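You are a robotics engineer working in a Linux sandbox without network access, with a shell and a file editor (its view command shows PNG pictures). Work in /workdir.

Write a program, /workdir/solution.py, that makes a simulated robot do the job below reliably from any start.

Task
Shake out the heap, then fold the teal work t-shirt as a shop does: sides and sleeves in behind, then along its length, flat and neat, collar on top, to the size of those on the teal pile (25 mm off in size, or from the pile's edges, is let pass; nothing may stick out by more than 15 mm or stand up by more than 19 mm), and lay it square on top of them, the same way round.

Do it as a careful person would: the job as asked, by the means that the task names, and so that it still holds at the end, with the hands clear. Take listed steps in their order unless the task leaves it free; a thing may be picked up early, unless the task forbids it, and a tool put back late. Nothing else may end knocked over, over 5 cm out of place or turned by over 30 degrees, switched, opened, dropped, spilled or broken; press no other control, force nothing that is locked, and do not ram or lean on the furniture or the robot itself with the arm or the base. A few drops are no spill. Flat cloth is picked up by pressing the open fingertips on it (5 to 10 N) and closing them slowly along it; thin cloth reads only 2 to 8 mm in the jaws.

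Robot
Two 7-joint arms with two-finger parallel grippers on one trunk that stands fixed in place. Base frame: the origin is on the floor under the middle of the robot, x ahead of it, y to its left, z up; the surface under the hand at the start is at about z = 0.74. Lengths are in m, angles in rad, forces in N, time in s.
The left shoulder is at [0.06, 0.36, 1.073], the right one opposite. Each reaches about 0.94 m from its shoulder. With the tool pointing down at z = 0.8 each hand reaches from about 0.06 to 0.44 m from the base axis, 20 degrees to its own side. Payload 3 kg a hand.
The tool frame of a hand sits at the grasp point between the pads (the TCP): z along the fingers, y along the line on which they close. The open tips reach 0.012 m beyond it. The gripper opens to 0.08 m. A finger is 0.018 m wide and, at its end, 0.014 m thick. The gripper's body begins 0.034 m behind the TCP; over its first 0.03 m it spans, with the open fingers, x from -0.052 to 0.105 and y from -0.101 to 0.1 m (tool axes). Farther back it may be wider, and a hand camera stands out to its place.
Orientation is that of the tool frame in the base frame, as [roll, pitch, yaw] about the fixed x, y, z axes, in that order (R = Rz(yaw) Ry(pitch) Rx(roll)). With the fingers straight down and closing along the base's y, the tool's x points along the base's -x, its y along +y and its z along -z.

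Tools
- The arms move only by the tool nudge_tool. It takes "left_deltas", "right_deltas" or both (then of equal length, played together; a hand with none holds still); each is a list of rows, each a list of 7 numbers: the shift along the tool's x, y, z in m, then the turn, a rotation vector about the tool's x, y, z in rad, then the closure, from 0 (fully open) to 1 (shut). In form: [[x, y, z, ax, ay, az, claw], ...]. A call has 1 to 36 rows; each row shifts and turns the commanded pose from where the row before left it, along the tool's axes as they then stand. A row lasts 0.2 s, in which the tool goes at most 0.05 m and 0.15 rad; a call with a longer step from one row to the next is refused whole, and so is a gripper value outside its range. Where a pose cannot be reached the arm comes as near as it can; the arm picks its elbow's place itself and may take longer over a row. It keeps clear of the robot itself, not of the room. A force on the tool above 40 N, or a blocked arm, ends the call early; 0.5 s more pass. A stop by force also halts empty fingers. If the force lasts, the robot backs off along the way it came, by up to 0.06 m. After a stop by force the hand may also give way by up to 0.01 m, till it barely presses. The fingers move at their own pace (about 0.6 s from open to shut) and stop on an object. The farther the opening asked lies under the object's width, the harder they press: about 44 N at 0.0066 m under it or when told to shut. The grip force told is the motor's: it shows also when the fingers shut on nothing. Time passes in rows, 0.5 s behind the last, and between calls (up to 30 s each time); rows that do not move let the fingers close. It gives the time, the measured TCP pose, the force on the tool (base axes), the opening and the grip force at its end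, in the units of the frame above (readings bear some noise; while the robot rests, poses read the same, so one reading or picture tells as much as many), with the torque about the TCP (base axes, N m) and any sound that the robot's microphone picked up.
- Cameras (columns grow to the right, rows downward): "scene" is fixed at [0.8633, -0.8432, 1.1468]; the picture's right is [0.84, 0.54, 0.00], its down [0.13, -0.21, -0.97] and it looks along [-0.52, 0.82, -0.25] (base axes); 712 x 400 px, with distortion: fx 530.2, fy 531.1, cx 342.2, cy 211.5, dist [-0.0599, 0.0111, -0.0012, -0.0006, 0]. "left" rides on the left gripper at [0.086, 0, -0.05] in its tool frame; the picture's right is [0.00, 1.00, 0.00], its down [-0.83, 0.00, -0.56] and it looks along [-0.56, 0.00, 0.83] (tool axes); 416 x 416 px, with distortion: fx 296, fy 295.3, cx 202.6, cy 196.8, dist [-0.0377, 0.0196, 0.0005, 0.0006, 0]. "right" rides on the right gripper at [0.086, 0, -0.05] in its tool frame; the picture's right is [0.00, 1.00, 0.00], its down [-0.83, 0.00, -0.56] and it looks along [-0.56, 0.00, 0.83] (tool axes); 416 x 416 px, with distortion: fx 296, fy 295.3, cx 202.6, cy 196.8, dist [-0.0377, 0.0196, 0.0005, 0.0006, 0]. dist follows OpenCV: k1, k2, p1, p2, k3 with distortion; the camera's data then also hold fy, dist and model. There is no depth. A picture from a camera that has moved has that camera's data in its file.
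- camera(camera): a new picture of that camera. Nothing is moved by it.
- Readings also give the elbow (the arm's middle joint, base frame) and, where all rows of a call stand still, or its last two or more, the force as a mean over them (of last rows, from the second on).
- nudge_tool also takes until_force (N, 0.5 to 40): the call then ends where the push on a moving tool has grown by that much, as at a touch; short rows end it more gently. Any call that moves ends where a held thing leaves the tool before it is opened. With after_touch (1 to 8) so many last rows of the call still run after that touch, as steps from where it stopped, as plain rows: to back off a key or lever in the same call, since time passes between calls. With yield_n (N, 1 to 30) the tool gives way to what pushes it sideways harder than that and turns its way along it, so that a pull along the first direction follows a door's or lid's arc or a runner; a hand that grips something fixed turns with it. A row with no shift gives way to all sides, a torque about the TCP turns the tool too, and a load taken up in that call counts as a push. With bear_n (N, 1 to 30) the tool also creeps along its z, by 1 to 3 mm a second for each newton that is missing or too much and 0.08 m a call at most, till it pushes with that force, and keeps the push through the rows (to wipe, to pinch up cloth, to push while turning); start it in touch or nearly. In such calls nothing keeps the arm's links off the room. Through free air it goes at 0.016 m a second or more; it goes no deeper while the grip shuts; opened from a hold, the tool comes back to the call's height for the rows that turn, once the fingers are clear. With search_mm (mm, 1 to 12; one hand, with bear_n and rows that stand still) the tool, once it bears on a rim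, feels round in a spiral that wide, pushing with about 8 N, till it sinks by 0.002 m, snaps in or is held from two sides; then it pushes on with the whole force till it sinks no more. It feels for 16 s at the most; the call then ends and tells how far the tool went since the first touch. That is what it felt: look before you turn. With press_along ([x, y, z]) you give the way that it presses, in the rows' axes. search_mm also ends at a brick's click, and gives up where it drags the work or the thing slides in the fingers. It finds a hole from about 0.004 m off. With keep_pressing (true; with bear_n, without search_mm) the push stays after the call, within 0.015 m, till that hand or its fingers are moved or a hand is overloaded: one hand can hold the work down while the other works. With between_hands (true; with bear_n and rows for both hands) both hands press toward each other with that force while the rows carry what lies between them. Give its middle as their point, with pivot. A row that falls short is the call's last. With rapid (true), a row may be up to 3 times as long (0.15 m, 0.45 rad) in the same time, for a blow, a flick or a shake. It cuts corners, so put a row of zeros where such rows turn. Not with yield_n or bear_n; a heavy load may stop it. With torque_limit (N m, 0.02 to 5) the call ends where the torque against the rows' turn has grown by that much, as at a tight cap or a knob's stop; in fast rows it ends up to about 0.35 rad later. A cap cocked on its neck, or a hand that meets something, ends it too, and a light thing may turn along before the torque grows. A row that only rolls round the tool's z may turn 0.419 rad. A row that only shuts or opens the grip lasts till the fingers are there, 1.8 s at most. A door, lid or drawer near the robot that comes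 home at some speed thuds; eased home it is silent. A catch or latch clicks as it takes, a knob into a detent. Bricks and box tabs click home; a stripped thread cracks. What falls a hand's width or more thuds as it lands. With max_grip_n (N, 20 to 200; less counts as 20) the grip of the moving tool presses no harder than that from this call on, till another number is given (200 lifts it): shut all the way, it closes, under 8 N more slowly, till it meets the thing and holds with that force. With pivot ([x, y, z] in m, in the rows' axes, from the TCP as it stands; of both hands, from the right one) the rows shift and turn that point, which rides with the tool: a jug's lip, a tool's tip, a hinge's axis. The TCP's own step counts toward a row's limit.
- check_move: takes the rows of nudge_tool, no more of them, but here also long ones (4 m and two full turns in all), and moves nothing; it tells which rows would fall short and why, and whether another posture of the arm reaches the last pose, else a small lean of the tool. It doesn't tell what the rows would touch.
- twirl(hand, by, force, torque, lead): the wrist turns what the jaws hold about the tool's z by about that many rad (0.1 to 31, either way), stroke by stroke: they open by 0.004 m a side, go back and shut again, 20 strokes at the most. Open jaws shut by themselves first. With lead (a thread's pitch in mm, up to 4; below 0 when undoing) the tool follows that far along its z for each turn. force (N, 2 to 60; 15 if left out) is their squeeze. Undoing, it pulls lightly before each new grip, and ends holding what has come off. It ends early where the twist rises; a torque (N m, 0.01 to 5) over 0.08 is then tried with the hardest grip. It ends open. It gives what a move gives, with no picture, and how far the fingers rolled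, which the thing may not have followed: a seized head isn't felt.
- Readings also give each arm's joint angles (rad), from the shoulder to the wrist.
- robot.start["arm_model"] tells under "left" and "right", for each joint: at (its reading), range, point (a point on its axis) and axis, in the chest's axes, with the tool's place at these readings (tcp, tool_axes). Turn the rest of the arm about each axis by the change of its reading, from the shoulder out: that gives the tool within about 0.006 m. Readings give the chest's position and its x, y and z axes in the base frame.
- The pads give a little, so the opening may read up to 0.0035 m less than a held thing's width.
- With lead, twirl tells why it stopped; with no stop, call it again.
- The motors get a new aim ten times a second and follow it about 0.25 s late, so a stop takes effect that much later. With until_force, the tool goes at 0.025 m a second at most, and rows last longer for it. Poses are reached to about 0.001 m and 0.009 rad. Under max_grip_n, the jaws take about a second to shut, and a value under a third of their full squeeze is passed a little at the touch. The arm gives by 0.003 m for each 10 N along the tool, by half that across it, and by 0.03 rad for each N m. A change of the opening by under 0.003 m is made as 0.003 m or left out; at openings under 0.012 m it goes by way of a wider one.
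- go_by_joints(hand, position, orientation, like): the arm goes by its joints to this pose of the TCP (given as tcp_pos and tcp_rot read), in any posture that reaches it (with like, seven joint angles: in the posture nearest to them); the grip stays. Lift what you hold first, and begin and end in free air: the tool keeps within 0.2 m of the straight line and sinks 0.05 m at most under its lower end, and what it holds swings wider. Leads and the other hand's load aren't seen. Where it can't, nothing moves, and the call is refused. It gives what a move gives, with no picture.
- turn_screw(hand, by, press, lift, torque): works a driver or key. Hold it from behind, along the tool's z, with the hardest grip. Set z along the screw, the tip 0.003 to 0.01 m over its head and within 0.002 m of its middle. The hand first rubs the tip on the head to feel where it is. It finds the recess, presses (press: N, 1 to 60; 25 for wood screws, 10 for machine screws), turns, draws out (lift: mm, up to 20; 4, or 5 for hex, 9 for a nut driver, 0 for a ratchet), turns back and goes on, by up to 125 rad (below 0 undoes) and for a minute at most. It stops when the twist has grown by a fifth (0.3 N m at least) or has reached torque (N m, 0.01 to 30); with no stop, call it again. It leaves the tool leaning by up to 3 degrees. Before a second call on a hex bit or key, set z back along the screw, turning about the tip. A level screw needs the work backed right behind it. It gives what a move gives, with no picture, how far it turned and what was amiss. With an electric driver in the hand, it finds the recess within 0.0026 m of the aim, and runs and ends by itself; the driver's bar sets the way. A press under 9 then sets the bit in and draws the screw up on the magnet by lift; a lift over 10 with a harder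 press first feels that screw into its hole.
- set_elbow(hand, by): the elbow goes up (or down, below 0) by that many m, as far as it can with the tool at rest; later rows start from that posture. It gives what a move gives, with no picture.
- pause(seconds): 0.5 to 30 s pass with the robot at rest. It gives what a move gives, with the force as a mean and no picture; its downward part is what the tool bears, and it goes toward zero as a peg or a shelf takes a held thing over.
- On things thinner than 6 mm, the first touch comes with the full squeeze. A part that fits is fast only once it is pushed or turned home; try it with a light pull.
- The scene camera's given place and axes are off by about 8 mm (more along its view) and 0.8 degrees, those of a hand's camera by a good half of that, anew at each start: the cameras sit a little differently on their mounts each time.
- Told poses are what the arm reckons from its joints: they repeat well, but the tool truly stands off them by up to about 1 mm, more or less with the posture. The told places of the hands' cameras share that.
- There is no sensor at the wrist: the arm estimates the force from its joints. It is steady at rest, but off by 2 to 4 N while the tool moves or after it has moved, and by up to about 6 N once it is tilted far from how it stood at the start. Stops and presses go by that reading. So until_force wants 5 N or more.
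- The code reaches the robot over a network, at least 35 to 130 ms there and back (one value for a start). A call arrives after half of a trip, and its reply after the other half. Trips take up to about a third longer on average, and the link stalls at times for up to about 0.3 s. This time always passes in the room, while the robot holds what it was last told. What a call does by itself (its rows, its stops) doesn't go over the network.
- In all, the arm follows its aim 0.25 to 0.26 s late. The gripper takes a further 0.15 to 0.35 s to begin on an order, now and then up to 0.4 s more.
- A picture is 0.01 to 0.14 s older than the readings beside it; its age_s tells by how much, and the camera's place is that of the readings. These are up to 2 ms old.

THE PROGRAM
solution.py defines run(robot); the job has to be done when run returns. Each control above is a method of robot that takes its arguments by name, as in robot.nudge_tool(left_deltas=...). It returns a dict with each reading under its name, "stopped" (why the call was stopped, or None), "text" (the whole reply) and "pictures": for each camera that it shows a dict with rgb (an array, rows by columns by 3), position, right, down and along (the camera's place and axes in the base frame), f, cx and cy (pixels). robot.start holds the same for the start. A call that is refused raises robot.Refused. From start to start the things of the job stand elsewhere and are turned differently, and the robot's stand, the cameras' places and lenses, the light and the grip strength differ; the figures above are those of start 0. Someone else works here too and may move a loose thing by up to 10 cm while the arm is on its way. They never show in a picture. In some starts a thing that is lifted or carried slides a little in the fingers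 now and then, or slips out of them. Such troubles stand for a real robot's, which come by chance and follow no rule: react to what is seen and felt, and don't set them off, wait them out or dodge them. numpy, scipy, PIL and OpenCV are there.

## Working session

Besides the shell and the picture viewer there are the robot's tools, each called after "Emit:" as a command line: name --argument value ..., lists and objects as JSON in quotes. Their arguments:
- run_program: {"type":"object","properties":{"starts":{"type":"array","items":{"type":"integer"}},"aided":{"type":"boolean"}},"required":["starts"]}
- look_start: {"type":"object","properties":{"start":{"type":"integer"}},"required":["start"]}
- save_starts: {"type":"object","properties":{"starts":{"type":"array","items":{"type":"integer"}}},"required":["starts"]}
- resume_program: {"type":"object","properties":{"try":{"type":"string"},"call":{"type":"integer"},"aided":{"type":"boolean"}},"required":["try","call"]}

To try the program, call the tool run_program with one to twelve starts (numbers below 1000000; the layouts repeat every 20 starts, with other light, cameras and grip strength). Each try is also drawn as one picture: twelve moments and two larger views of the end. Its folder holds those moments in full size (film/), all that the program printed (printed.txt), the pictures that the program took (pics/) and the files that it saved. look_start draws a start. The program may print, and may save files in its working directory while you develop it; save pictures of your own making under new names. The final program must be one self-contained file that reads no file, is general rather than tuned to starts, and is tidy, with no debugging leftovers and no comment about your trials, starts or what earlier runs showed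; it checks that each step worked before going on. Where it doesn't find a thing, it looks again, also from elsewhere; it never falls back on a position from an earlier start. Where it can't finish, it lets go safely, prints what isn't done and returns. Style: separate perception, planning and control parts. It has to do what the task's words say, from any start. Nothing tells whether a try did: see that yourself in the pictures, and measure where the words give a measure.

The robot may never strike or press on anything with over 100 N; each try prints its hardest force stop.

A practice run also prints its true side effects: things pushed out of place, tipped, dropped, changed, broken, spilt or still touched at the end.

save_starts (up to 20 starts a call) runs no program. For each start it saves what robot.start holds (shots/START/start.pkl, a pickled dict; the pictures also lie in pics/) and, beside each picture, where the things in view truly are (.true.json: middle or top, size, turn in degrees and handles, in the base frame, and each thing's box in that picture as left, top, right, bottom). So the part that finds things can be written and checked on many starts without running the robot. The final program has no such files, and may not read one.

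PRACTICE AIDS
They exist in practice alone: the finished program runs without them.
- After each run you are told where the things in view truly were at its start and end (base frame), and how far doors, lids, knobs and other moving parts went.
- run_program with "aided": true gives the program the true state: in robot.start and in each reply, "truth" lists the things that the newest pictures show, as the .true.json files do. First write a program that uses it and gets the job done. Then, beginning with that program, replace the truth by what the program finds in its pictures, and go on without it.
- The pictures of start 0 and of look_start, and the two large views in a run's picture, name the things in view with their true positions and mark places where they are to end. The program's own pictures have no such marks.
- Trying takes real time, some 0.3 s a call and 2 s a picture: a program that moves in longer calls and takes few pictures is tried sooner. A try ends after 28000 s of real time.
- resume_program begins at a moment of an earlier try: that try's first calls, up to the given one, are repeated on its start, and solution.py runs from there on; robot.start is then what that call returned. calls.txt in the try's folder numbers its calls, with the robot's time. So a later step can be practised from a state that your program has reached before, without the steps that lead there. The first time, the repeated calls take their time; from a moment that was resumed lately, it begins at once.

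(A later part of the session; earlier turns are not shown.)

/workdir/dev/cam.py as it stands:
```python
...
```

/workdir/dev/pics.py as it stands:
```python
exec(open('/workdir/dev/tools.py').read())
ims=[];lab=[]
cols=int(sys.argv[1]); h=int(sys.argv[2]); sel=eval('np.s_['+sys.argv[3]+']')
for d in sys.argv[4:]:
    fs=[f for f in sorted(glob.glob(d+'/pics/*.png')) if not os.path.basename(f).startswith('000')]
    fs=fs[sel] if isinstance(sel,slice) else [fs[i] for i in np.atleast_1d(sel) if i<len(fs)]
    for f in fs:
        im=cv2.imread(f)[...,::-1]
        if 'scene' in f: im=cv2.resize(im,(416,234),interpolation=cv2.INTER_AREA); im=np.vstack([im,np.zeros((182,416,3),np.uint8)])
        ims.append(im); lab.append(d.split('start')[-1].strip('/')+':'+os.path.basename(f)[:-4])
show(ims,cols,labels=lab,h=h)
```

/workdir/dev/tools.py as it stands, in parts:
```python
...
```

```bash
cd /workdir; for d in runs/010_*; do echo $d; grep -E "^pile|TROUB|SHORT|TEXT|drag|^\[" $d/log.txt | sed -E "s/'size': [^]]*\], //g; s/, 'tilt': 0//g; s/, 'foot_top_z': [^]]*\]//g; s/, 'box': [^]]*\]//g; s/'name': //g" | cut -c1-260; done; grep -A3 "stopped'" runs/010_start0/log.txt | cut -c1-700
```

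```text
runs/010_start0
pile (0.4912588596343994, -0.7353758811950684) (0.27985841035842896, 0.3523879051208496) -4.085563659667969
#17 drag t=23.4 real=37 stopped in row 3 (right hand): the force on the tool passed its limit at 40 N (the readings are from after the stop); the commanded pose is now the measured one 
TROUBLE drag: stopped in row 3 (right hand): the force on the tool passed its limit at 40 N (the readings are from after the stop); the commanded pose is now the measured one
runs/010_start1
pile (0.5108853578567505, -0.7497376203536987) (0.3516407907009125, 0.27740156650543213) 5.194358825683594
[{'laundry board', 'centre': [0.527, -0.713, 0.744], 'yaw': -85.0}, {'folded teal t-shirt', 'centre': [0.526, -0.708, 0.778], 'yaw': -84.0}]
[{'laundry board', 'centre': [0.523, -0.672, 0.744], 'yaw': -85.0}, {'folded teal t-shirt', 'centre': [0.522, -0.667, 0.778], 'yaw': -83.0}]
[{'folded teal t-shirt', 'centre': [0.522, -0.667, 0.778], 'yaw': -83.0}, {'folded teal t-shirt', 'centre': [0.527, -0.668, 0.758], 'yaw': -86.0}, {'laundry board', 'centre': [0.523, -0.672, 0.744], 'yaw': -85.0}]
pile (0.504794180393219, -0.6696764826774597) (0.35095474123954773, 0.2806403338909149) 5.906149387359619
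TROUBLE push: stopped in row 5 (right hand): the force on the tool passed its limit at 40 N (the readings are from after the stop); the commanded pose is now the measured one
runs/010_start11
pile (0.4863170385360718, -0.747641921043396) (0.35815054178237915, 0.2829301655292511) 6.8427510261535645
[{'laundry board', 'centre': [0.486, -0.712, 0.744], 'yaw': -83.0}, {'folded teal t-shirt', 'centre': [0.485, -0.707, 0.778], 'yaw': -82.0}]
[{'laundry board', 'centre': [0.481, -0.671, 0.744], 'yaw': -83.0}, {'folded teal t-shirt', 'centre': [0.481, -0.666, 0.778], 'yaw': -82.0}]
[{'folded teal t-shirt', 'centre': [0.481, -0.666, 0.778], 'yaw': -82.0}, {'folded teal t-shirt', 'centre': [0.485, -0.665, 0.758], 'yaw': -85.0}, {'laundry board', 'centre': [0.481, -0.671, 0.744], 'yaw': -83.0}]
pile (0.4782307744026184, -0.6728461980819702) (0.35796424746513367, 0.2855280041694641) 7.12502908706665
[{'folded teal t-shirt', 'centre': [0.487, -0.699, 0.778], 'yaw': -82.0}, {'laundry board', 'centre': [0.488, -0.705, 0.744], 'yaw': -83.0}]
[{'folded teal t-shirt', 'centre': [0.492, -0.74, 0.778], 'yaw': -82.0}, {'laundry board', 'centre': [0.493, -0.746, 0.744], 'yaw': -83.0}]
[{'folded teal t-shirt', 'centre': [0.492, -0.74, 0.778], 'yaw': -82.0}, {'folded teal t-shirt', 'centre': [0.497, -0.739, 0.758], 'yaw': -84.0}, {'laundry board', 'centre': [0.493, -0.746, 0.744], 'yaw': -83.0}]
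pile (0.4888439178466797, -0.7484855651855469) (0.35855087637901306, 0.28343459963798523) 8.746172904968262
runs/010_start18
pile (0.46399998664855957, -0.699999988079071) (0.2799999713897705, 0.35199999809265137) 0.0
[{'folded teal t-shirt', 'centre': [0.476, -0.667, 0.758], 'yaw': -92.0}, {'laundry board', 'centre': [0.47, -0.665, 0.744], 'yaw': -90.0}, {'folded teal t-shirt', 'centre': [0.47, -0.66, 0.778], 'yaw': -89.0}]
[{'folded teal t-shirt', 'centre': [0.476, -0.627, 0.758], 'yaw': -91.0}, {'laundry board', 'centre': [0.47, -0.626, 0.744], 'yaw': -90.0}, {'folded teal t-shirt', 'centre': [0.47, -0.62, 0.778], 'yaw': -89.0}]
[{'folded teal t-shirt', 'centre': [0.47, -0.62, 0.778], 'yaw': -89.0}, {'folded teal t-shirt', 'centre': [0.476, -0.627, 0.758], 'yaw': -91.0}, {'laundry board', 'centre': [0.47, -0.626, 0.744], 'yaw': -90.0}]
pile (0.4649999141693115, -0.6220000386238098) (0.34999993443489075, 0.2799999713897705) 0.0
TROUBLE push: stopped in row 5 (right hand): the force on the tool passed its limit at 40 N (the readings are from after the stop); the commanded pose is now the measured one
runs/010_start9
pile (0.48888134956359863, -0.7508118152618408) (0.35900944471359253, 0.28517767786979675) 5.710508823394775
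[{'folded teal t-shirt', 'centre': [0.502, -0.709, 0.778], 'yaw': -83.0}]
[{'folded teal t-shirt', 'centre': [0.498, -0.668, 0.778], 'yaw': -83.0}]
[{'folded teal t-shirt', 'centre': [0.498, -0.668, 0.778], 'yaw': -83.0}, {'folded teal t-shirt', 'centre': [0.503, -0.669, 0.758], 'yaw': -85.0}, {'laundry board', 'centre': [0.499, -0.674, 0.744], 'yaw': -84.0}]
pile (0.48094576597213745, -0.6723296046257019) (0.3598553538322449, 0.28729569911956787) 7.352389812469482
[{'folded teal t-shirt', 'centre': [0.506, -0.697, 0.778], 'yaw': -81.0}, {'laundry board', 'centre': [0.507, -0.702, 0.744], 'yaw': -82.0}]
[{'folded teal t-shirt', 'centre': [0.511, -0.734, 0.778], 'yaw': -81.0}, {'laundry board', 'centre': [0.512, -0.739, 0.744], 'yaw': -82.0}]
[{'folded teal t-shirt', 'centre': [0.511, -0.734, 0.778], 'yaw': -81.0}, {'folded teal t-shirt', 'centre': [0.515, -0.732, 0.758], 'yaw': -84.0}, {'laundry board', 'centre': [0.512, -0.739, 0.744], 'yaw': -82.0}]
pile (0.49383780360221863, -0.7380271553993225) (0.3593761622905731, 0.28408142924308777) 9.462345123291016
{'stopped': None, 'text': 'right hand would fall short: row 1 (row 1: the arm is stretched; short by 0.104 m and 0.0 rad; no clear posture reaches the last pose from here)', 'right hand would fall short': 'row 1 (row 1: the arm is stretched; short by 0.104 m and 0.0 rad; no clear posture reaches the last pose from here)', 'truth': [{'name': 'teal work t-shirt', 'centre': [0.519, -0.235, 0.781], 'corners': [[0.622, -0.306, 0.749], [0.584, -0.15, 0.798], [0.419, -0.171, 0.748], [0.443, -0.364, 0.749]], 'top_z': 0.871, 'own_corners': [[0.424, -0.248, 0.749], [0.527, -0.213, 0.741], [0.433, -0.342, 0.748], [0.444, -0.171, 0.741]], 'lies_open': 0.12, 'neck': [0.625, -0.269, 0.744]}], 'pictures': 
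#13 look t=17.6 real=27  
    l p=[0.4 0.3 1.1] F=[0.5, -1.1, 1.0] w=0.0801 q=[0.2, -0.7, -0.1, 2.6, -0.0, 1.2, 0.0] 
    r p=[ 0.427 -0.7    1.274] F=[-0.8, 2.0, -0.4] w=0.0801 q=[-0.5, 0.0, -0.2, 1.5, -0.2, 1.9, -0.7]
```

```bash
cd /workdir; for d in runs/010_start1 runs/010_start18 runs/010_start11; do grep -A2 -E "^#(2[5-9]|3[0-3]|1[6-9]) " $d/log.txt | grep -v "^    l" | grep -v "^--" | cut -c1-130|paste - - | cut -c1-170; echo; done; python3 dev/pics.py 6 300 "[9,10,11,14,15,16]" runs/010_start1 runs/010_start11;  python3 -c "
import cv2,numpy as np,glob
a=cv2.imread('/workdir/dev/v.png');b=cv2.imread('/workdir/runs/010_start1/film.png')[600:];b=cv2.resize(b,(a.shape[1]//2,int(400*a.shape[1]/2560)));c=cv2.resize(cv2.imread('/workdir/runs/010_start18/film.png')[600:],b.shape[1::-1]);cv2.imwrite('/workdir/dev/v.png',np.vstack([a,np.hstack([b,c])]))"
```

```text
#16 down t=23.0 real=35  	    r p=[ 0.538 -0.944  0.758] F=[-0.2, -1.2, 0.0] w=0.08 q=[-0.8, 1.2, -0.1, 1.0, 0.2, 1.1, 0.5]
#18 push t=24.9 real=39  	    r p=[ 0.532 -0.879  0.756] F=[-0.2, -5.6, 0.8] w=0.08 q=[-0.8, 1.0, -0.1, 1.4, 0.2, 0.9, 0.5]
#26 to t=34.9 real=57  	    r p=[ 0.494 -0.475  0.829] F=[-2.8, -0.3, -1.2] w=0.08 q=[-0.4, 0.2, 0.2, 2.5, -1.2, 0.5, -0.8]
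#27 down t=35.9 real=59  	    r p=[ 0.495 -0.475  0.757] F=[-1.4, -1.0, -0.9] w=0.08 q=[-0.4, 0.5, 0.1, 2.4, -1.4, 0.5, -0.6]
#29 push t=37.5 real=63 stopped in row 5 (right hand): the force on the tool passed its limit at 40 N (the readings are from after	    r p=[ 0.498 -0.506  0.756] F=[-1.6,

#16 down t=21.2 real=34  	    r p=[ 0.473 -0.895  0.756] F=[-0.3, -1.8, -0.7] w=0.08 q=[-0.7, 0.9, -0.2, 1.5, 0.4, 0.9, 0.4]
#18 push t=23.0 real=38  	    r p=[ 0.474 -0.83   0.756] F=[1.0, -3.2, 0.7] w=0.08 q=[-0.6, 0.8, -0.2, 1.8, 0.4, 0.7, 0.4]
#26 to t=32.4 real=56  	    r p=[ 0.475 -0.427  0.83 ] F=[0.5, -2.1, 2.3] w=0.08 q=[-0.1, 0.2, 0.1, 2.6, -1.0, 0.6, -0.7]
#27 down t=33.4 real=63  	    r p=[ 0.475 -0.428  0.756] F=[0.7, -3.5, -1.0] w=0.08 q=[-0.2, 0.4, 0.1, 2.5, -1.2, 0.5, -0.5]
#29 push t=34.9 real=74 stopped in row 5 (right hand): the force on the tool passed its limit at 40 N (the readings are from after	    r p=[ 0.475 -0.46   0.757] F=[0.7, 

#16 down t=21.6 real=32  	    r p=[ 0.52  -0.94   0.757] F=[2.2, -0.1, 2.4] w=0.08 q=[-0.8, 1.1, -0.2, 1.1, 0.3, 1.1, 0.4]
#18 push t=23.5 real=36  	    r p=[ 0.511 -0.876  0.756] F=[2.1, -2.7, 1.1] w=0.08 q=[-0.7, 0.9, -0.2, 1.5, 0.3, 0.9, 0.4]
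#26 to t=33.0 real=52  	    r p=[ 0.464 -0.477  0.831] F=[-0.7, -0.6, 2.7] w=0.08 q=[-0.3, 0.2, 0.0, 2.6, -1.2, 0.5, -0.8]
#27 down t=34.0 real=54  	    r p=[ 0.463 -0.478  0.756] F=[-1.3, -1.0, 2.4] w=0.08 q=[-0.3, 0.4, 0.0, 2.5, -1.5, 0.5, -0.5]
#29 push t=35.9 real=58  	    r p=[ 0.473 -0.541  0.758] F=[-0.8, 5.6, 4.5] w=0.08 q=[-0.4, 0.4, -0.0, 2.4, -1.6, 0.4, -0.6]
#31 push t=37.3 real=63  	    r p=[ 0.477 -0.582  0.758] F=[-0.1, 5.6, 8.7] w=0.08 q=[-0.4, 0.5, -0.1, 2.4, -1.6, 0.4, -0.7]
#33 off t=39.0 real=67  	    r p=[ 0.472 -0.554  0.897] F=[0.0, 0.3, 1.8] w=0.08 q=[-0.4, 0.0, 0.0, 2.6, -1.0, 0.5, -1.2]
```

View /workdir/dev/v.png

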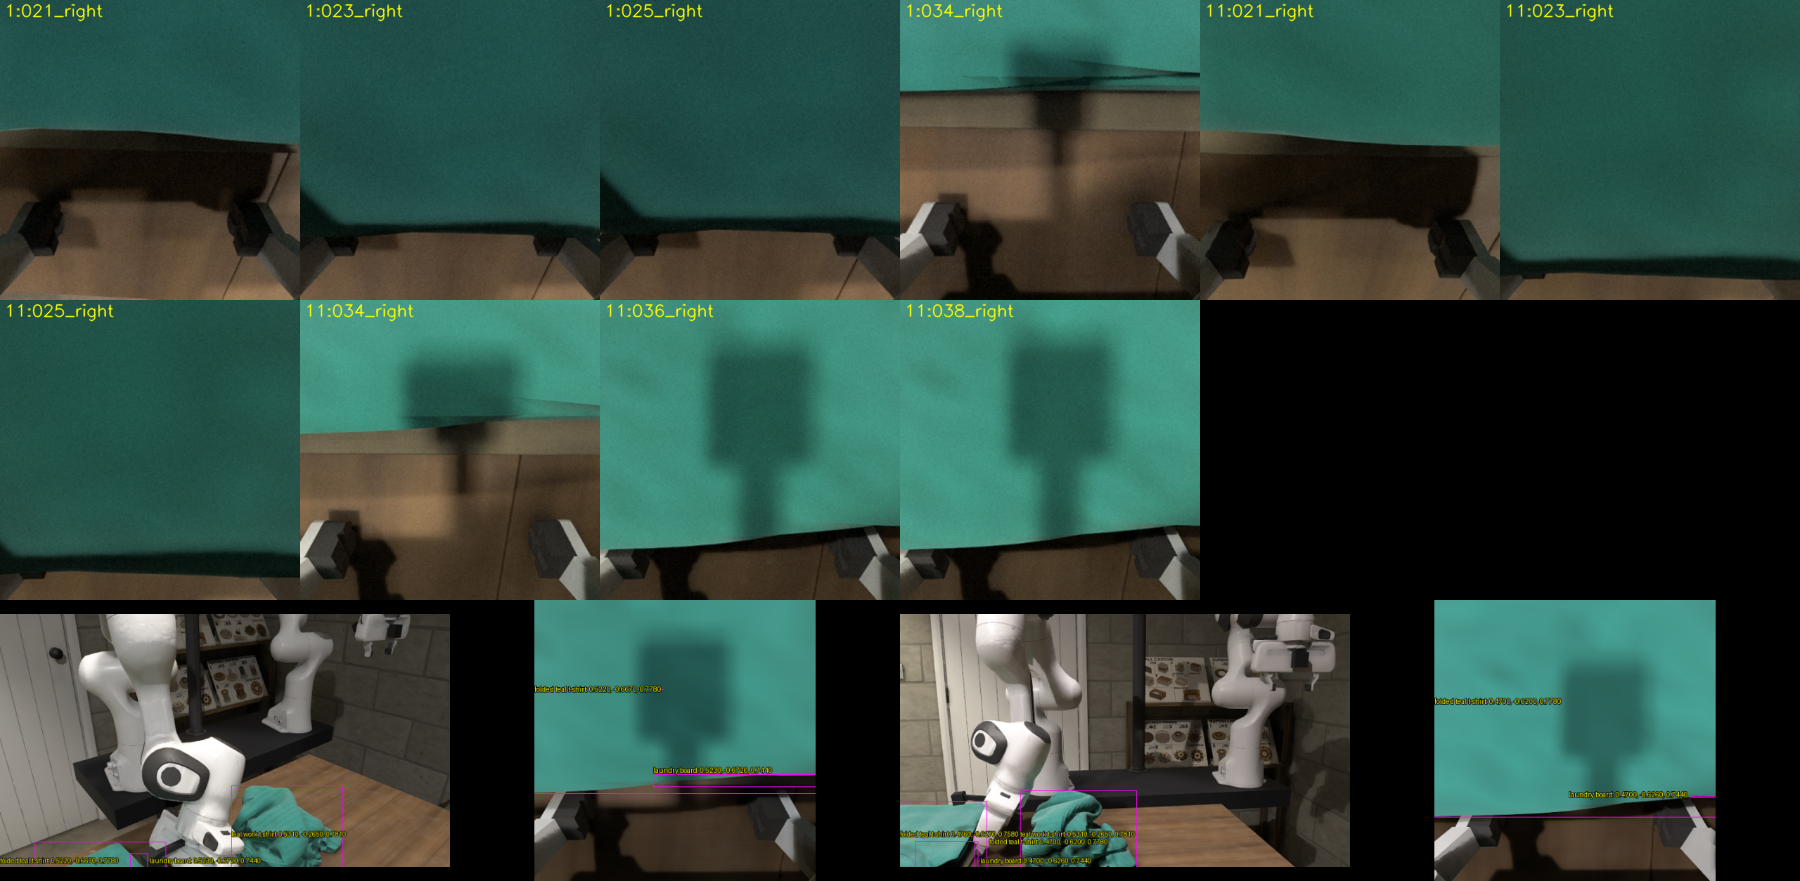

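```bash
cd /workdir; cat >> dev/tools.py <<'E'
def pk(pat): return [pickle.load(open(f,'rb')) for f in sorted(glob.glob(pat))]
E
python3 -c "
exec(open('dev/tools.py').read())
P=pk('runs/010_start9/p*_cal_*.pkl')
ims=[]
for p in P:
    o=ortho(p,x0=.2,x1=1.15,y0=-.75,y1=.3); g=cv2.cvtColor(o,cv2.COLOR_RGB2GRAY).astype(np.float32)
    h=np.clip(128+12*(cv2.GaussianBlur(g,(0,0),.8)-cv2.GaussianBlur(g,(0,0),5)),0,255).astype(np.uint8)
    ims+=[h]
show(ims,4,h=420)
"
```

```text
(no output)
```

View /workdir/dev/v.png

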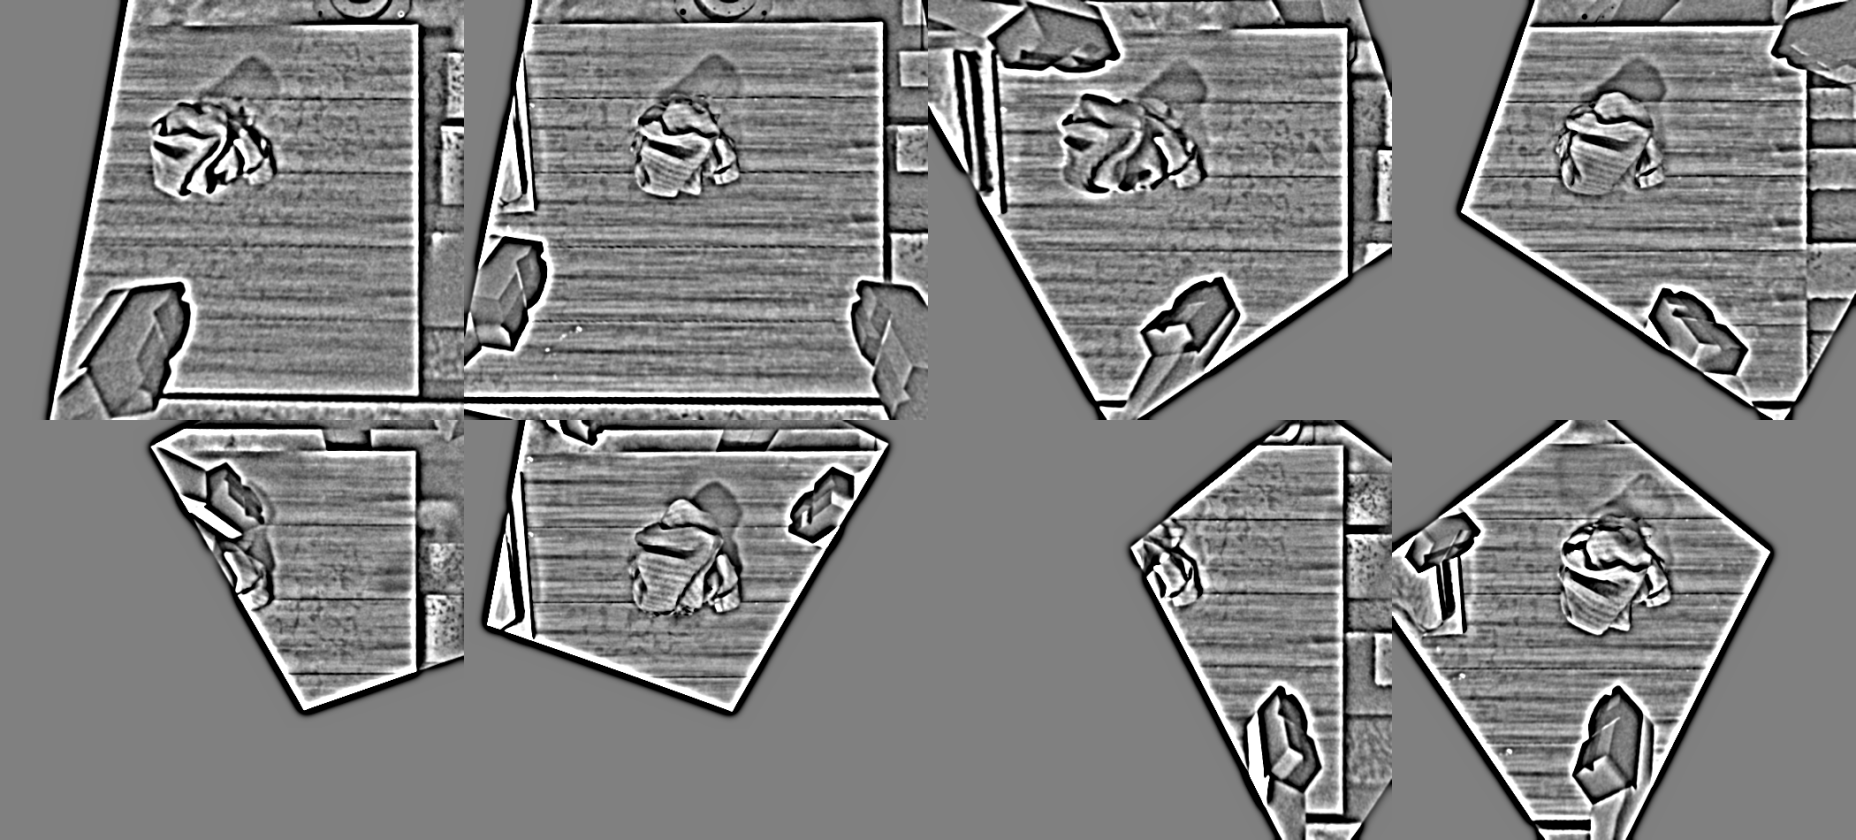

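```bash
cd /workdir; ls; ls dev runs; wc -l dev/*.py; cat dev/base.py
```

```text
dev
pics
runs
shots
solution.py
start0
dev:
base.py
cam.py
e1.py
e2.py
e3.py
e4.py
m0.png
m1.png
mont.py
pics.py
tools.py
v.png

runs:
002_start1
003_start0
004_start0
004_start1
004_start12
004_start4
005_start4
006_start12
007_start1
008_start1
009_start1
010_start0
010_start1
010_start11
010_start18
010_start9
  119 dev/base.py
   18 dev/cam.py
   15 dev/e1.py
   44 dev/e2.py
   32 dev/e3.py
   45 dev/e4.py
   22 dev/mont.py
   11 dev/pics.py
   22 dev/tools.py
  328 total
import time, pickle, builtins
import numpy as np, cv2
from scipy.optimize import least_squares
from scipy.spatial.transform import Rotation as Rot

_log=open('log.txt','w')
def print(*a): builtins.print(*a,file=_log,flush=True)
np.set_printoptions(precision=3,suppress=True,linewidth=200)
TABLE=0.74
HANDS=('left','right')
SHOULDER={'left':np.array([.06,.36,1.073]),'right':np.array([.06,-.36,1.073])}
SIDE={'left':1,'right':-1}
OTHER={'left':'right','right':'left'}
DOWN=np.diag([-1.,1,-1])
rad=np.radians
class Trouble(Exception): pass
def A(*v): return np.array(v,float)
def norm(v): return float(np.linalg.norm(v))
def unit(v): v=np.asarray(v,float); return v/max(norm(v),1e-9)
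def heading(a): return A(np.cos(a),np.sin(a))
def angle(v): return np.arctan2(v[1],v[0])
def perp(v): return A(-v[1],v[0])
def wrap(a): return (a+np.pi)%(2*np.pi)-np.pi
def azimuth(h,p): return angle(np.asarray(p)[:2]-SHOULDER[h][:2])
def frame(yaw,lean): return (Rot.from_rotvec([lean[1],-lean[0],0])*Rot.from_rotvec([0,0,yaw])).as_matrix()@DOWN
def mid_yaw(h,p): return azimuth(h,p)-SIDE[h]*np.pi/4
def span(h,p,lean):
    z=frame(0,lean)[:,2]; f=np.asarray(p)-.21*z-SHOULDER[h]; a=f@z
    return np.hypot(a,norm(f-a*z)-.088)
def easy_lean(h,p,way=None,most=90,limit=.68):
    way=heading(azimuth(h,p)) if way is None else way
    t=rad(np.arange(0,most+1.,2)); d=np.array([span(h,p,k*way) for k in t])
    return t[np.argmax(d<=max(limit,d.min()+.004))]*way
def pose(h,p,yaw=None,lean=None,claw=None):
    az=azimuth(h,p)
    if yaw is None: yaw=az
    if lean is None: lean=easy_lean(h,p)
    if np.isscalar(lean): lean=lean*heading(az)
    m=mid_yaw(h,p)
    return A(*p,m+wrap(yaw-m),*lean,np.nan if claw is None else claw)
def camera_pose(h,eye,target,yaw=None,claw=0.):
    eye=np.asarray(eye,float); d=unit(np.asarray(target)-eye)
    if yaw is None: yaw=angle(d)
    lean=least_squares(lambda l:frame(yaw,l)@A(-.561,0,.828)-d,[0,0]).x
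    return pose(h,eye-frame(yaw,lean)@A(.086,0,-.05),yaw,lean,claw)
def shifted(w,dx=0,dy=0,dz=0,claw=None):
    w=w+A(dx,dy,dz,0,0,0,0)
    if claw is not None: w[6]=claw
    return w
class Bot:
    def __init__(s,robot):
        s.r=robot; s.last=dict(robot.start); s.n=0; s.t0=time.time()
        s.claw={h:(1.0 if s.last[h+'_gripper_width']<0.02 else float(np.clip(round(1-s.last[h+'_gripper_width']/0.08,2),0,1))) for h in HANDS}
        s.rng=np.random.default_rng(int(robot.start['pictures'][next(iter(robot.start['pictures']))]['rgb'].sum()))
    def pos(s,h): return np.array(s.last[h+'_tcp_pos'],float)
    def rot(s,h): return Rot.from_euler('xyz',s.last[h+'_tcp_rot']).as_matrix()
    def width(s,h): return s.last[h+'_gripper_width']
    def here(s,h):
        R=s.rot(h); z=R[:,2]; lean=unit(z[:2])*np.arccos(np.clip(-z[2],-1,1))
        Y=frame(0,lean); yaw=np.arctan2(-R[:,0]@Y[:,1],R[:,0]@Y[:,0])
        q=s.last[h+'_joint angles']; guess=azimuth(h,s.pos(h))+SIDE[h]*q[6]
        return A(*s.pos(h),guess+wrap(yaw-guess),*lean,np.nan)
    def note(s,rep,tag=''):
        s.last={**s.last,**rep}; s.n+=1
        L=s.last
        print(f'#{s.n}',tag,'t=%.1f real=%.0f'%(L['clock'],time.time()-s.t0),rep.get('stopped') or '',*[f"\n    {h[0]} p={s.pos(h)} F={L[h+'_contact_force']} w={L[h+'_gripper_width']} q={np.round(L[h+'_joint angles'],1).tolist()}" for h in HANDS])
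        return rep
    def rows(s,h,path,lim=1):
        p,R=s.pos(h),s.rot(h); rows=[]
        for w in path:
            d=R.T@(w[:3]-p); t=Rot.from_matrix(R.T@frame(w[3],w[4:6])).as_rotvec()
            d*=min(1,0.0499*lim/max(norm(d),1e-9)); t*=min(1,0.1499*lim/max(norm(t),1e-9))
            rows.append([*map(float,d),*map(float,t),float(np.clip(w[6],0,1))])
            p=p+R@d; R=R@Rot.from_rotvec(t).as_matrix()
        return rows
    def play(s,paths,tag='',slack=.03,**kw):
        n=max(len(p) for p in paths.values()); lim=3 if kw.get('rapid') else 1
        paths={h:list(p)+[p[-1]]*(n-len(p)) for h,p in paths.items()}
        for i in range(0,n,36):
            a={h+'_deltas':s.rows(h,p[i:i+36],lim) for h,p in paths.items()}
            for h in paths: s.claw[h]=a[h+'_deltas'][-1][6]
            rep=s.note(s.r.nudge_tool(**a,**kw),tag)
            if not rep['text'].startswith('clock'): print('    TEXT',rep['text'].split('clock:')[0])
            if rep.get('stopped') and 'until_force' not in kw: raise Trouble(tag+': '+rep['stopped'])
        for h,path in paths.items():
            e=norm(s.pos(h)-path[-1][:3])
            if e>.007 and 'bear_n' not in kw and 'until_force' not in kw:
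                print('    SHORT',h,round(e,3),path[-1])
                if e>slack: raise Trouble(tag+': short')
        return rep
    def route(s,ways,step=0.048,turn=0.145):
        cur={h:shifted(s.here(h),claw=s.claw[h]) for h in ways}
        out={h:[] for h in ways}
        for k in range(max(len(w) for w in ways.values())):
            tg={}; n=1
            for h in ways:
                w=ways[h][min(k,len(ways[h])-1)]; tg[h]=np.where(np.isnan(w),cur[h],w); d=tg[h]-cur[h]
                a,c=cur[h],tg[h]
                turned=sum(Rot.from_matrix(frame(*(lambda u:(u[3],u[4:6]))(a+d*j/4)).T@frame(*(lambda u:(u[3],u[4:6]))(a+d*(j+1)/4))).magnitude() for j in range(4))
                n=max(n,int(np.ceil(norm(d[:3])/step)),int(np.ceil(turned/turn)))
            for h in ways:
                out[h]+=[cur[h]+(tg[h]-cur[h])*i/n for i in range(1,n+1)]
            cur=tg
        return out
    def go(s,tag='',step=0.048,turn=0.14,opts={},slack=.03,**ways):
        ways={h:(w if isinstance(w,list) else [w]) for h,w in ways.items()}
        return s.play(s.route(ways,step,turn),tag,slack,**opts)
    def shot(s,cam,tag=''):
        rep=s.r.camera(camera=cam); s.last={**s.last,**rep}; s.n+=1
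        pic=rep['pictures'][cam]
        if cam in HANDS: pic['tcp']=s.pos(cam); pic['tool']=s.rot(cam); pic['hand']=cam
        pickle.dump({**pic,'truth':rep.get('truth')},open(f'p{s.n:03d}_{tag}_{cam}.pkl','wb'))
        return pic
    def truth(s,name='teal work t-shirt'):
        for t in s.last.get('truth',[]):
            if t['name']==name: return t
def teal(rgb):
    f=cv2.GaussianBlur(rgb.astype(np.float32),(0,0),.7); r,g,b=f[...,0],f[...,1],f[...,2]
    return (g-r>.16*(g+r)+2)&(g>.85*b)
```

```bash
cd /workdir; cat dev/cam.py dev/tools.py dev/pics.py; cat dev/e2.py dev/e3.py dev/e4.py
```

```text
def cam_axes(pic): return np.array([pic['right'],pic['down'],pic['along']],float)
def project(pic,P):
    Q=(np.asarray(P,float)-pic['position'])@cam_axes(pic).T
    z=np.maximum(Q[...,2],1e-6); x=Q[...,0]/z; y=Q[...,1]/z
    r2=np.minimum(x*x+y*y,2.0); k1,k2,p1,p2,k3=pic.get('dist',[0]*5)
    g=1+r2*(k1+r2*(k2+r2*k3))
    u=x*g+2*p1*x*y+p2*(r2+2*x*x); v=y*g+p1*(r2+2*y*y)+2*p2*x*y
    return np.stack([pic['cx']+pic['f']*u,pic['cy']+pic.get('fy',pic['f'])*v],-1)
def rays(pic,uv):
    uv=np.asarray(uv,float); K=np.array([[pic['f'],0,pic['cx']],[0,pic.get('fy',pic['f']),pic['cy']],[0,0,1]])
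    n=cv2.undistortPoints(uv.reshape(-1,1,2),K,np.array(pic.get('dist',[0]*5),float)).reshape(uv.shape)
    return np.concatenate([n,np.ones(n.shape[:-1]+(1,))],-1)@cam_axes(pic)
def on_plane(pic,uv,z):
    d=rays(pic,uv); return pic['position']+d*((z-pic['position'][2])/d[...,2:])
def ortho(pic,z=TABLE,x0=.15,x1=1.25,y0=-1.1,y1=.4,res=.002):
    X,Y=np.meshgrid(np.arange(x0,x1,res),np.arange(y0,y1,res),indexing='ij')
    uv=project(pic,np.stack([X,Y,np.full_like(X,z)],-1)).astype(np.float32)
    return cv2.remap(pic['rgb'],uv[...,0],uv[...,1],cv2.INTER_CUBIC)
import json,glob,os,sys
exec(open('/workdir/dev/base.py').read().replace("open('log.txt','w')",'sys.stdout')); exec(open('/workdir/dev/cam.py').read())
def load(png):
    p=json.load(open(png[:-4]+'.json')); p={k:(np.array(v) if isinstance(v,list) else v) for k,v in p.items()}
    p['rgb']=cv2.imread(png)[...,::-1].copy(); return p
def show(ims,cols=4,out='/workdir/dev/v.png',labels=None,h=None):
    if h: ims=[cv2.resize(i,(int(i.shape[1]*h/i.shape[0]),h),interpolation=cv2.INTER_AREA if h<i.shape[0] else cv2.INTER_CUBIC) for i in ims]
    H=max(i.shape[0] for i in ims);W=max(i.shape[1] for i in ims); cols=min(cols,len(ims))
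    M=np.zeros((H*((len(ims)+cols-1)//cols),W*cols,3),np.uint8)
    for k,i in enumerate(ims):
        if i.ndim==2: i=np.dstack([i]*3)
        M[k//cols*H:k//cols*H+i.shape[0],k%cols*W:k%cols*W+i.shape[1]]=i
        if labels: cv2.putText(M,str(labels[k]),(k%cols*W+4,k//cols*H+16),0,.55,(255,255,0),1,cv2.LINE_AA)
    cv2.imwrite(out,M[...,::-1])
def grid(im,x0=.15,y0=-1.1,res=.002):
    im=im.copy()
    for x in np.arange(np.ceil(x0*10)/10,x0+im.shape[0]*res,.1):
        r=int(round((x-x0)/res)); im[r:r+1,::4]=255; cv2.putText(im,'%.1f'%x,(0,r),0,.35,(255,255,0))
    for y in np.arange(np.ceil(y0*10)/10,y0+im.shape[1]*res,.1):
        c=int(round((y-y0)/res)); im[::4,c:c+1]=255; cv2.putText(im,'%.1f'%y,(c,10),0,.35,(255,255,0))
    return im
def pk(pat): return [pickle.load(open(f,'rb')) for f in sorted(glob.glob(pat))]
exec(open('/workdir/dev/tools.py').read())
ims=[];lab=[]
cols=int(sys.argv[1]); h=int(sys.argv[2]); sel=eval('np.s_['+sys.argv[3]+']')
for d in sys.argv[4:]:
    fs=[f for f in sorted(glob.glob(d+'/pics/*.png')) if not os.path.basename(f).startswith('000')]
    fs=fs[sel] if isinstance(sel,slice) else [fs[i] for i in np.atleast_1d(sel) if i<len(fs)]
    for f in fs:
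        im=cv2.imread(f)[...,::-1]
        if 'scene' in f: im=cv2.resize(im,(416,234),interpolation=cv2.INTER_AREA); im=np.vstack([im,np.zeros((182,416,3),np.uint8)])
        ims.append(im); lab.append(d.split('start')[-1].strip('/')+':'+os.path.basename(f)[:-4])
show(ims,cols,labels=lab,h=h)
def pinch(b,h,w,opening=.05):
    c0=1-opening/.08
    b.go('to pinch',**{h:[shifted(w,dz=.06,claw=c0),shifted(w,dz=.008,claw=c0)]})
    rows=[[0,0,0,0,0,0,c0]]*4+[[0,0,.0002,0,0,0,c0+(1-c0)*(i+1)/6] for i in range(6)]+[[0,0,.0002,0,0,0,1]]*2
    rep=b.note(b.r.nudge_tool(**{h+'_deltas':rows},bear_n=7),'pinch'); b.claw[h]=1
    print(rep['text'][:300])
def hang(b,h,xy,z):
    o=OTHER[h]; p=A(*xy,z)
    eye=A(.38,SIDE[o]*.62+xy[1],1.2)
    b.go('lift',**{h:shifted(b.state(h),dz=.15),o:shifted(b.state(o),dz=0)})
    b.go('hang',**{h:pose(h,p,lean=rad(70)),o:camera_pose(o,eye,A(*xy,1.15))})
    b.shot(o)
    w=b.state(h)
    b.play({h:[shifted(w,dz=d) for d in (-.14,-.14,0,0,-.14,-.14,0,0,0,0)]},'shake',rapid=True)
    pic=b.shot(o); print(b.truth())
    m=teal(pic['rgb']); n,lab,st,_=cv2.connectedComponentsWithStats(m.astype(np.uint8))
    u=project(pic,p-A(0,0,.2)).astype(int); k=lab[u[1],u[0]] or 1+np.argmax(st[1:,4])
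    v,u=np.nonzero(lab==k); d=rays(pic,np.c_[u,v]); e=pic['position']
    nrm=unit(A(*(p-e)[:2],0)); P=e+d*(((p-e)@nrm)/(d@nrm))[:,None]
    L=z-P[:,2].min(); print('length',L)
    return L
def lay_tip(b,h,L,tip,d):
    o=OTHER[h]; z=TABLE+L
    b.go('lay',**{h:[pose(h,A(*tip,z),lean=rad(60)),pose(h,A(*(tip+d*.3),z-.2),lean=rad(45))],o:[b.state(o),camera_pose(o,A(*(tip-d*.12),1.2),A(*(tip+d*.05),TABLE),yaw=angle(d))]})
    pic=b.shot(o); print(b.truth())
    im=ortho(pic); m=teal(im); m[:,:int((1.1-.45)/.002)]=0
    n,lab,st,_=cv2.connectedComponentsWithStats(m.astype(np.uint8)); k=1+np.argmax(st[1:,4])
    r,c=np.nonzero(lab==k); P=np.c_[.15+r*.002,-1.1+c*.002]; s=P@d
    T=P[s<s.min()+.005].mean(0); inn=unit(P[np.linalg.norm(P-T,axis=1)<.06].mean(0)-T)
    print('tip',T,inn)
    return T,inn
def run(robot):
    b=Bot(robot)
    b.shot('left'); t=b.truth(); c=A(*t['centre'])
    b.go('over',right=[pose('right',A(c[0],c[1],.95),claw=.3),pose('right',A(c[0],c[1],.825))],left=pose('left',A(.4,.25,1.15)))
    w=b.state('right')
    b.play({'right':[shifted(w,dz=-.001*i,claw=1) for i in range(1,6)]},'close')
    L=hang(b,'right',A(.5,-.15),1.55)
    T,inn=lay_tip(b,'right',L,A(.52,.0),A(0,-1))
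    pinch(b,'left',pose('left',A(*(T+inn*.02),TABLE+.012),yaw=angle(inn)))
    b.shot('left')
    b.go('swap',left=shifted(b.state('left'),dz=.1),right=shifted(b.state('right'),dz=.05,claw=0))
    b.shot('left');b.shot('right')
    L=hang(b,'left',A(.5,-.05),1.68)
def pinch(b,ws,opening=.05):
    c0=1-opening/.08
    b.go('to pinch',**{h:[shifted(w,dz=.06,claw=c0),shifted(w,dz=.006,claw=c0)] for h,w in ws.items()})
    rows=[[0,0,0,0,0,0,c0]]*2
    b.note(b.r.nudge_tool(**{h+'_deltas':rows for h in ws},bear_n=7),'press')
    rows=[[0,0,0,0,0,0,1]]
    b.note(b.r.nudge_tool(**{h+'_deltas':rows for h in ws},bear_n=7),'pinch')
    for h in ws: b.claw[h]=1; print(b.last[h+'_grip_force'])
def lay_tip(b,h,L,tip,d):
    o=OTHER[h]; z=TABLE+L
    b.go('lay',**{h:[pose(h,A(*tip,z+.03)),pose(h,A(*(tip+d*.33),z-.2))],o:[b.state(o),camera_pose(o,A(*(tip-d*.12),1.2),A(*(tip+d*.05),TABLE),yaw=angle(d))]})
    pic=b.shot(o); print(b.truth())
    im=ortho(pic); m=teal(im); m[:,:int((1.1-.45)/.002)]=0
    n,lab,st,_=cv2.connectedComponentsWithStats(m.astype(np.uint8)); k=1+np.argmax(st[1:,4])
    r,c=np.nonzero(lab==k); P=np.c_[.15+r*.002,-1.1+c*.002]; s=P@d
    T=P[s<s.min()+.005].mean(0); inn=unit(P[np.linalg.norm(P-T,axis=1)<.06].mean(0)-T)
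    print('tip',T,inn)
    return T,inn
def top(b):
    b.go('top',left=camera_pose('left',A(.40,.05,1.5),A(.6,-.05,TABLE),yaw=0),right=camera_pose('right',A(.40,-.3,1.5),A(.6,-.2,TABLE),yaw=0))
    b.shot('left');b.shot('right');print(b.truth())
def run(robot):
    b=Bot(robot)
    T,inn=lay_tip(b,'left',.71,A(.55,-.2),A(0,1))
    pinch(b,{'right':pose('right',A(*(T+inn*.02),TABLE+.012),yaw=angle(inn),lean=0)})
    b.shot('right')
    b.go('lift',right=[shifted(b.state('right'),dz=.2),pose('right',A(.68,-.48,1.2),yaw=0)],left=[b.state('left'),pose('left',A(.68,.2,1.2),yaw=0)])
    b.shot('scene');print(b.truth())
    b.go('lay',right=[pose('right',A(.68,-.48,1.1),yaw=0),pose('right',A(.38,-.48,.8),yaw=0)],left=[pose('left',A(.68,.2,1.1),yaw=0),pose('left',A(.38,.2,.8),yaw=0)])
    b.shot('scene');print(b.truth())
    b.go('open',left=[shifted(b.state('left'),dz=.005,claw=0),shifted(b.state('left'),dz=.01),shifted(b.state('left'),dz=.015),shifted(b.state('left'),dz=.1)],right=[shifted(b.state('right'),dz=.005,claw=0),shifted(b.state('right'),dz=.01),shifted(b.state('right'),dz=.015),shifted(b.state('right'),dz=.1)])
    top(b)
def push(b,c,u,dist,lean):
    lean=rad(lean)*u; yaw=angle(u)+np.pi
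    def at(s,z): return pose('right',A(*(c+u*s),z),yaw,lean,0)
    z=TABLE+.0165
    print(span('right',at(-.195,z)[:3],lean))
    b.go('to',right=[at(-.195,.9),at(-.195,.83)],slack=.008)
    b.go('down',right=at(-.195,z),slack=.008)
    b.shot('right')
    for k in range(2):
        b.go('push',step=.012,right=at(-.17+dist*(k+1)/2,z),slack=.01)
        b.shot('right'); print([t for t in b.last['truth'] if 'work' not in t['name']])
    b.go('off',right=[at(-.2+dist,z),at(-.2+dist,.9)])
    b.shot('right'); print([t for t in b.last['truth'] if 'work' not in t['name']])
def topdrag(b,c,u,dist):
    w=pose('right',A(*c,.81),0,0,0)
    b.go('to',right=[shifted(w,dz=.1),w],slack=.008)
    b.note(b.r.nudge_tool(right_deltas=[[0,0,0,0,0,0,0]]*4,bear_n=15),'press')
    w=b.here('right')
    b.go('drag',right=shifted(w,*(u*dist)),step=.012,opts=dict(bear_n=15))
    b.go('off',right=shifted(b.here('right'),dz=.15))
    b.shot('right'); print([t for t in b.last['truth'] if 'work' not in t['name']])
def pile(b):
    b.go('look',right=camera_pose('right',A(.36,-.7,1.35),A(.52,-.7,TABLE),yaw=0),left=pose('left',A(.4,.3,1.1)))
    pic=b.shot('right','pile')
    m=teal(ortho(pic,.785)); m[:,int((1.1-.41)/.002):]=0
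    n,lab,st,_=cv2.connectedComponentsWithStats(m.astype(np.uint8)); k=1+np.argmax(st[1:,4])
    r,c=np.nonzero(lab==k); P=np.c_[.15+r*.002,-1.1+c*.002]
    c,sz,a=cv2.minAreaRect(P.astype(np.float32)); a=(a+45)%90-45; print('pile',c,sz,a)
    return A(*c)+heading(rad(a))*.01,rad(a)
def calib(b):
    for k,(e,t,yaw) in enumerate([((.36,.22,1.4),(.55,.12),0),((.5,.3,1.25),(.52,.1),-70),((.62,.2,1.2),(.5,.2),-160),((.35,.16,1.15),(.5,.2),40)]):
        b.go('cal',**{h:camera_pose(h,A(e[0],-.1+SIDE[h]*e[1],e[2]),A(t[0],-.1+SIDE[h]*t[1],TABLE),yaw=rad(yaw)*SIDE[h]) for h in HANDS})
        for h in HANDS: b.shot(h,'cal')
def run(robot):
    b=Bot(robot)
    try:
        calib(b)
        print(robot.check_move(right_deltas=[[-.6,0,0,0,0,0,0]]))
        c,a=pile(b)
        if b.rng.random()<.6: push(b,c,heading(a+np.pi/2),.08,8)
        else: topdrag(b,c,heading(a+np.pi/2),.08)
        c,a=pile(b)
        push(b,c,heading(a-np.pi/2),.08,28)
        c,a=pile(b)
    except Trouble as e: print('TROUBLE',e); builtins.print(e)
```

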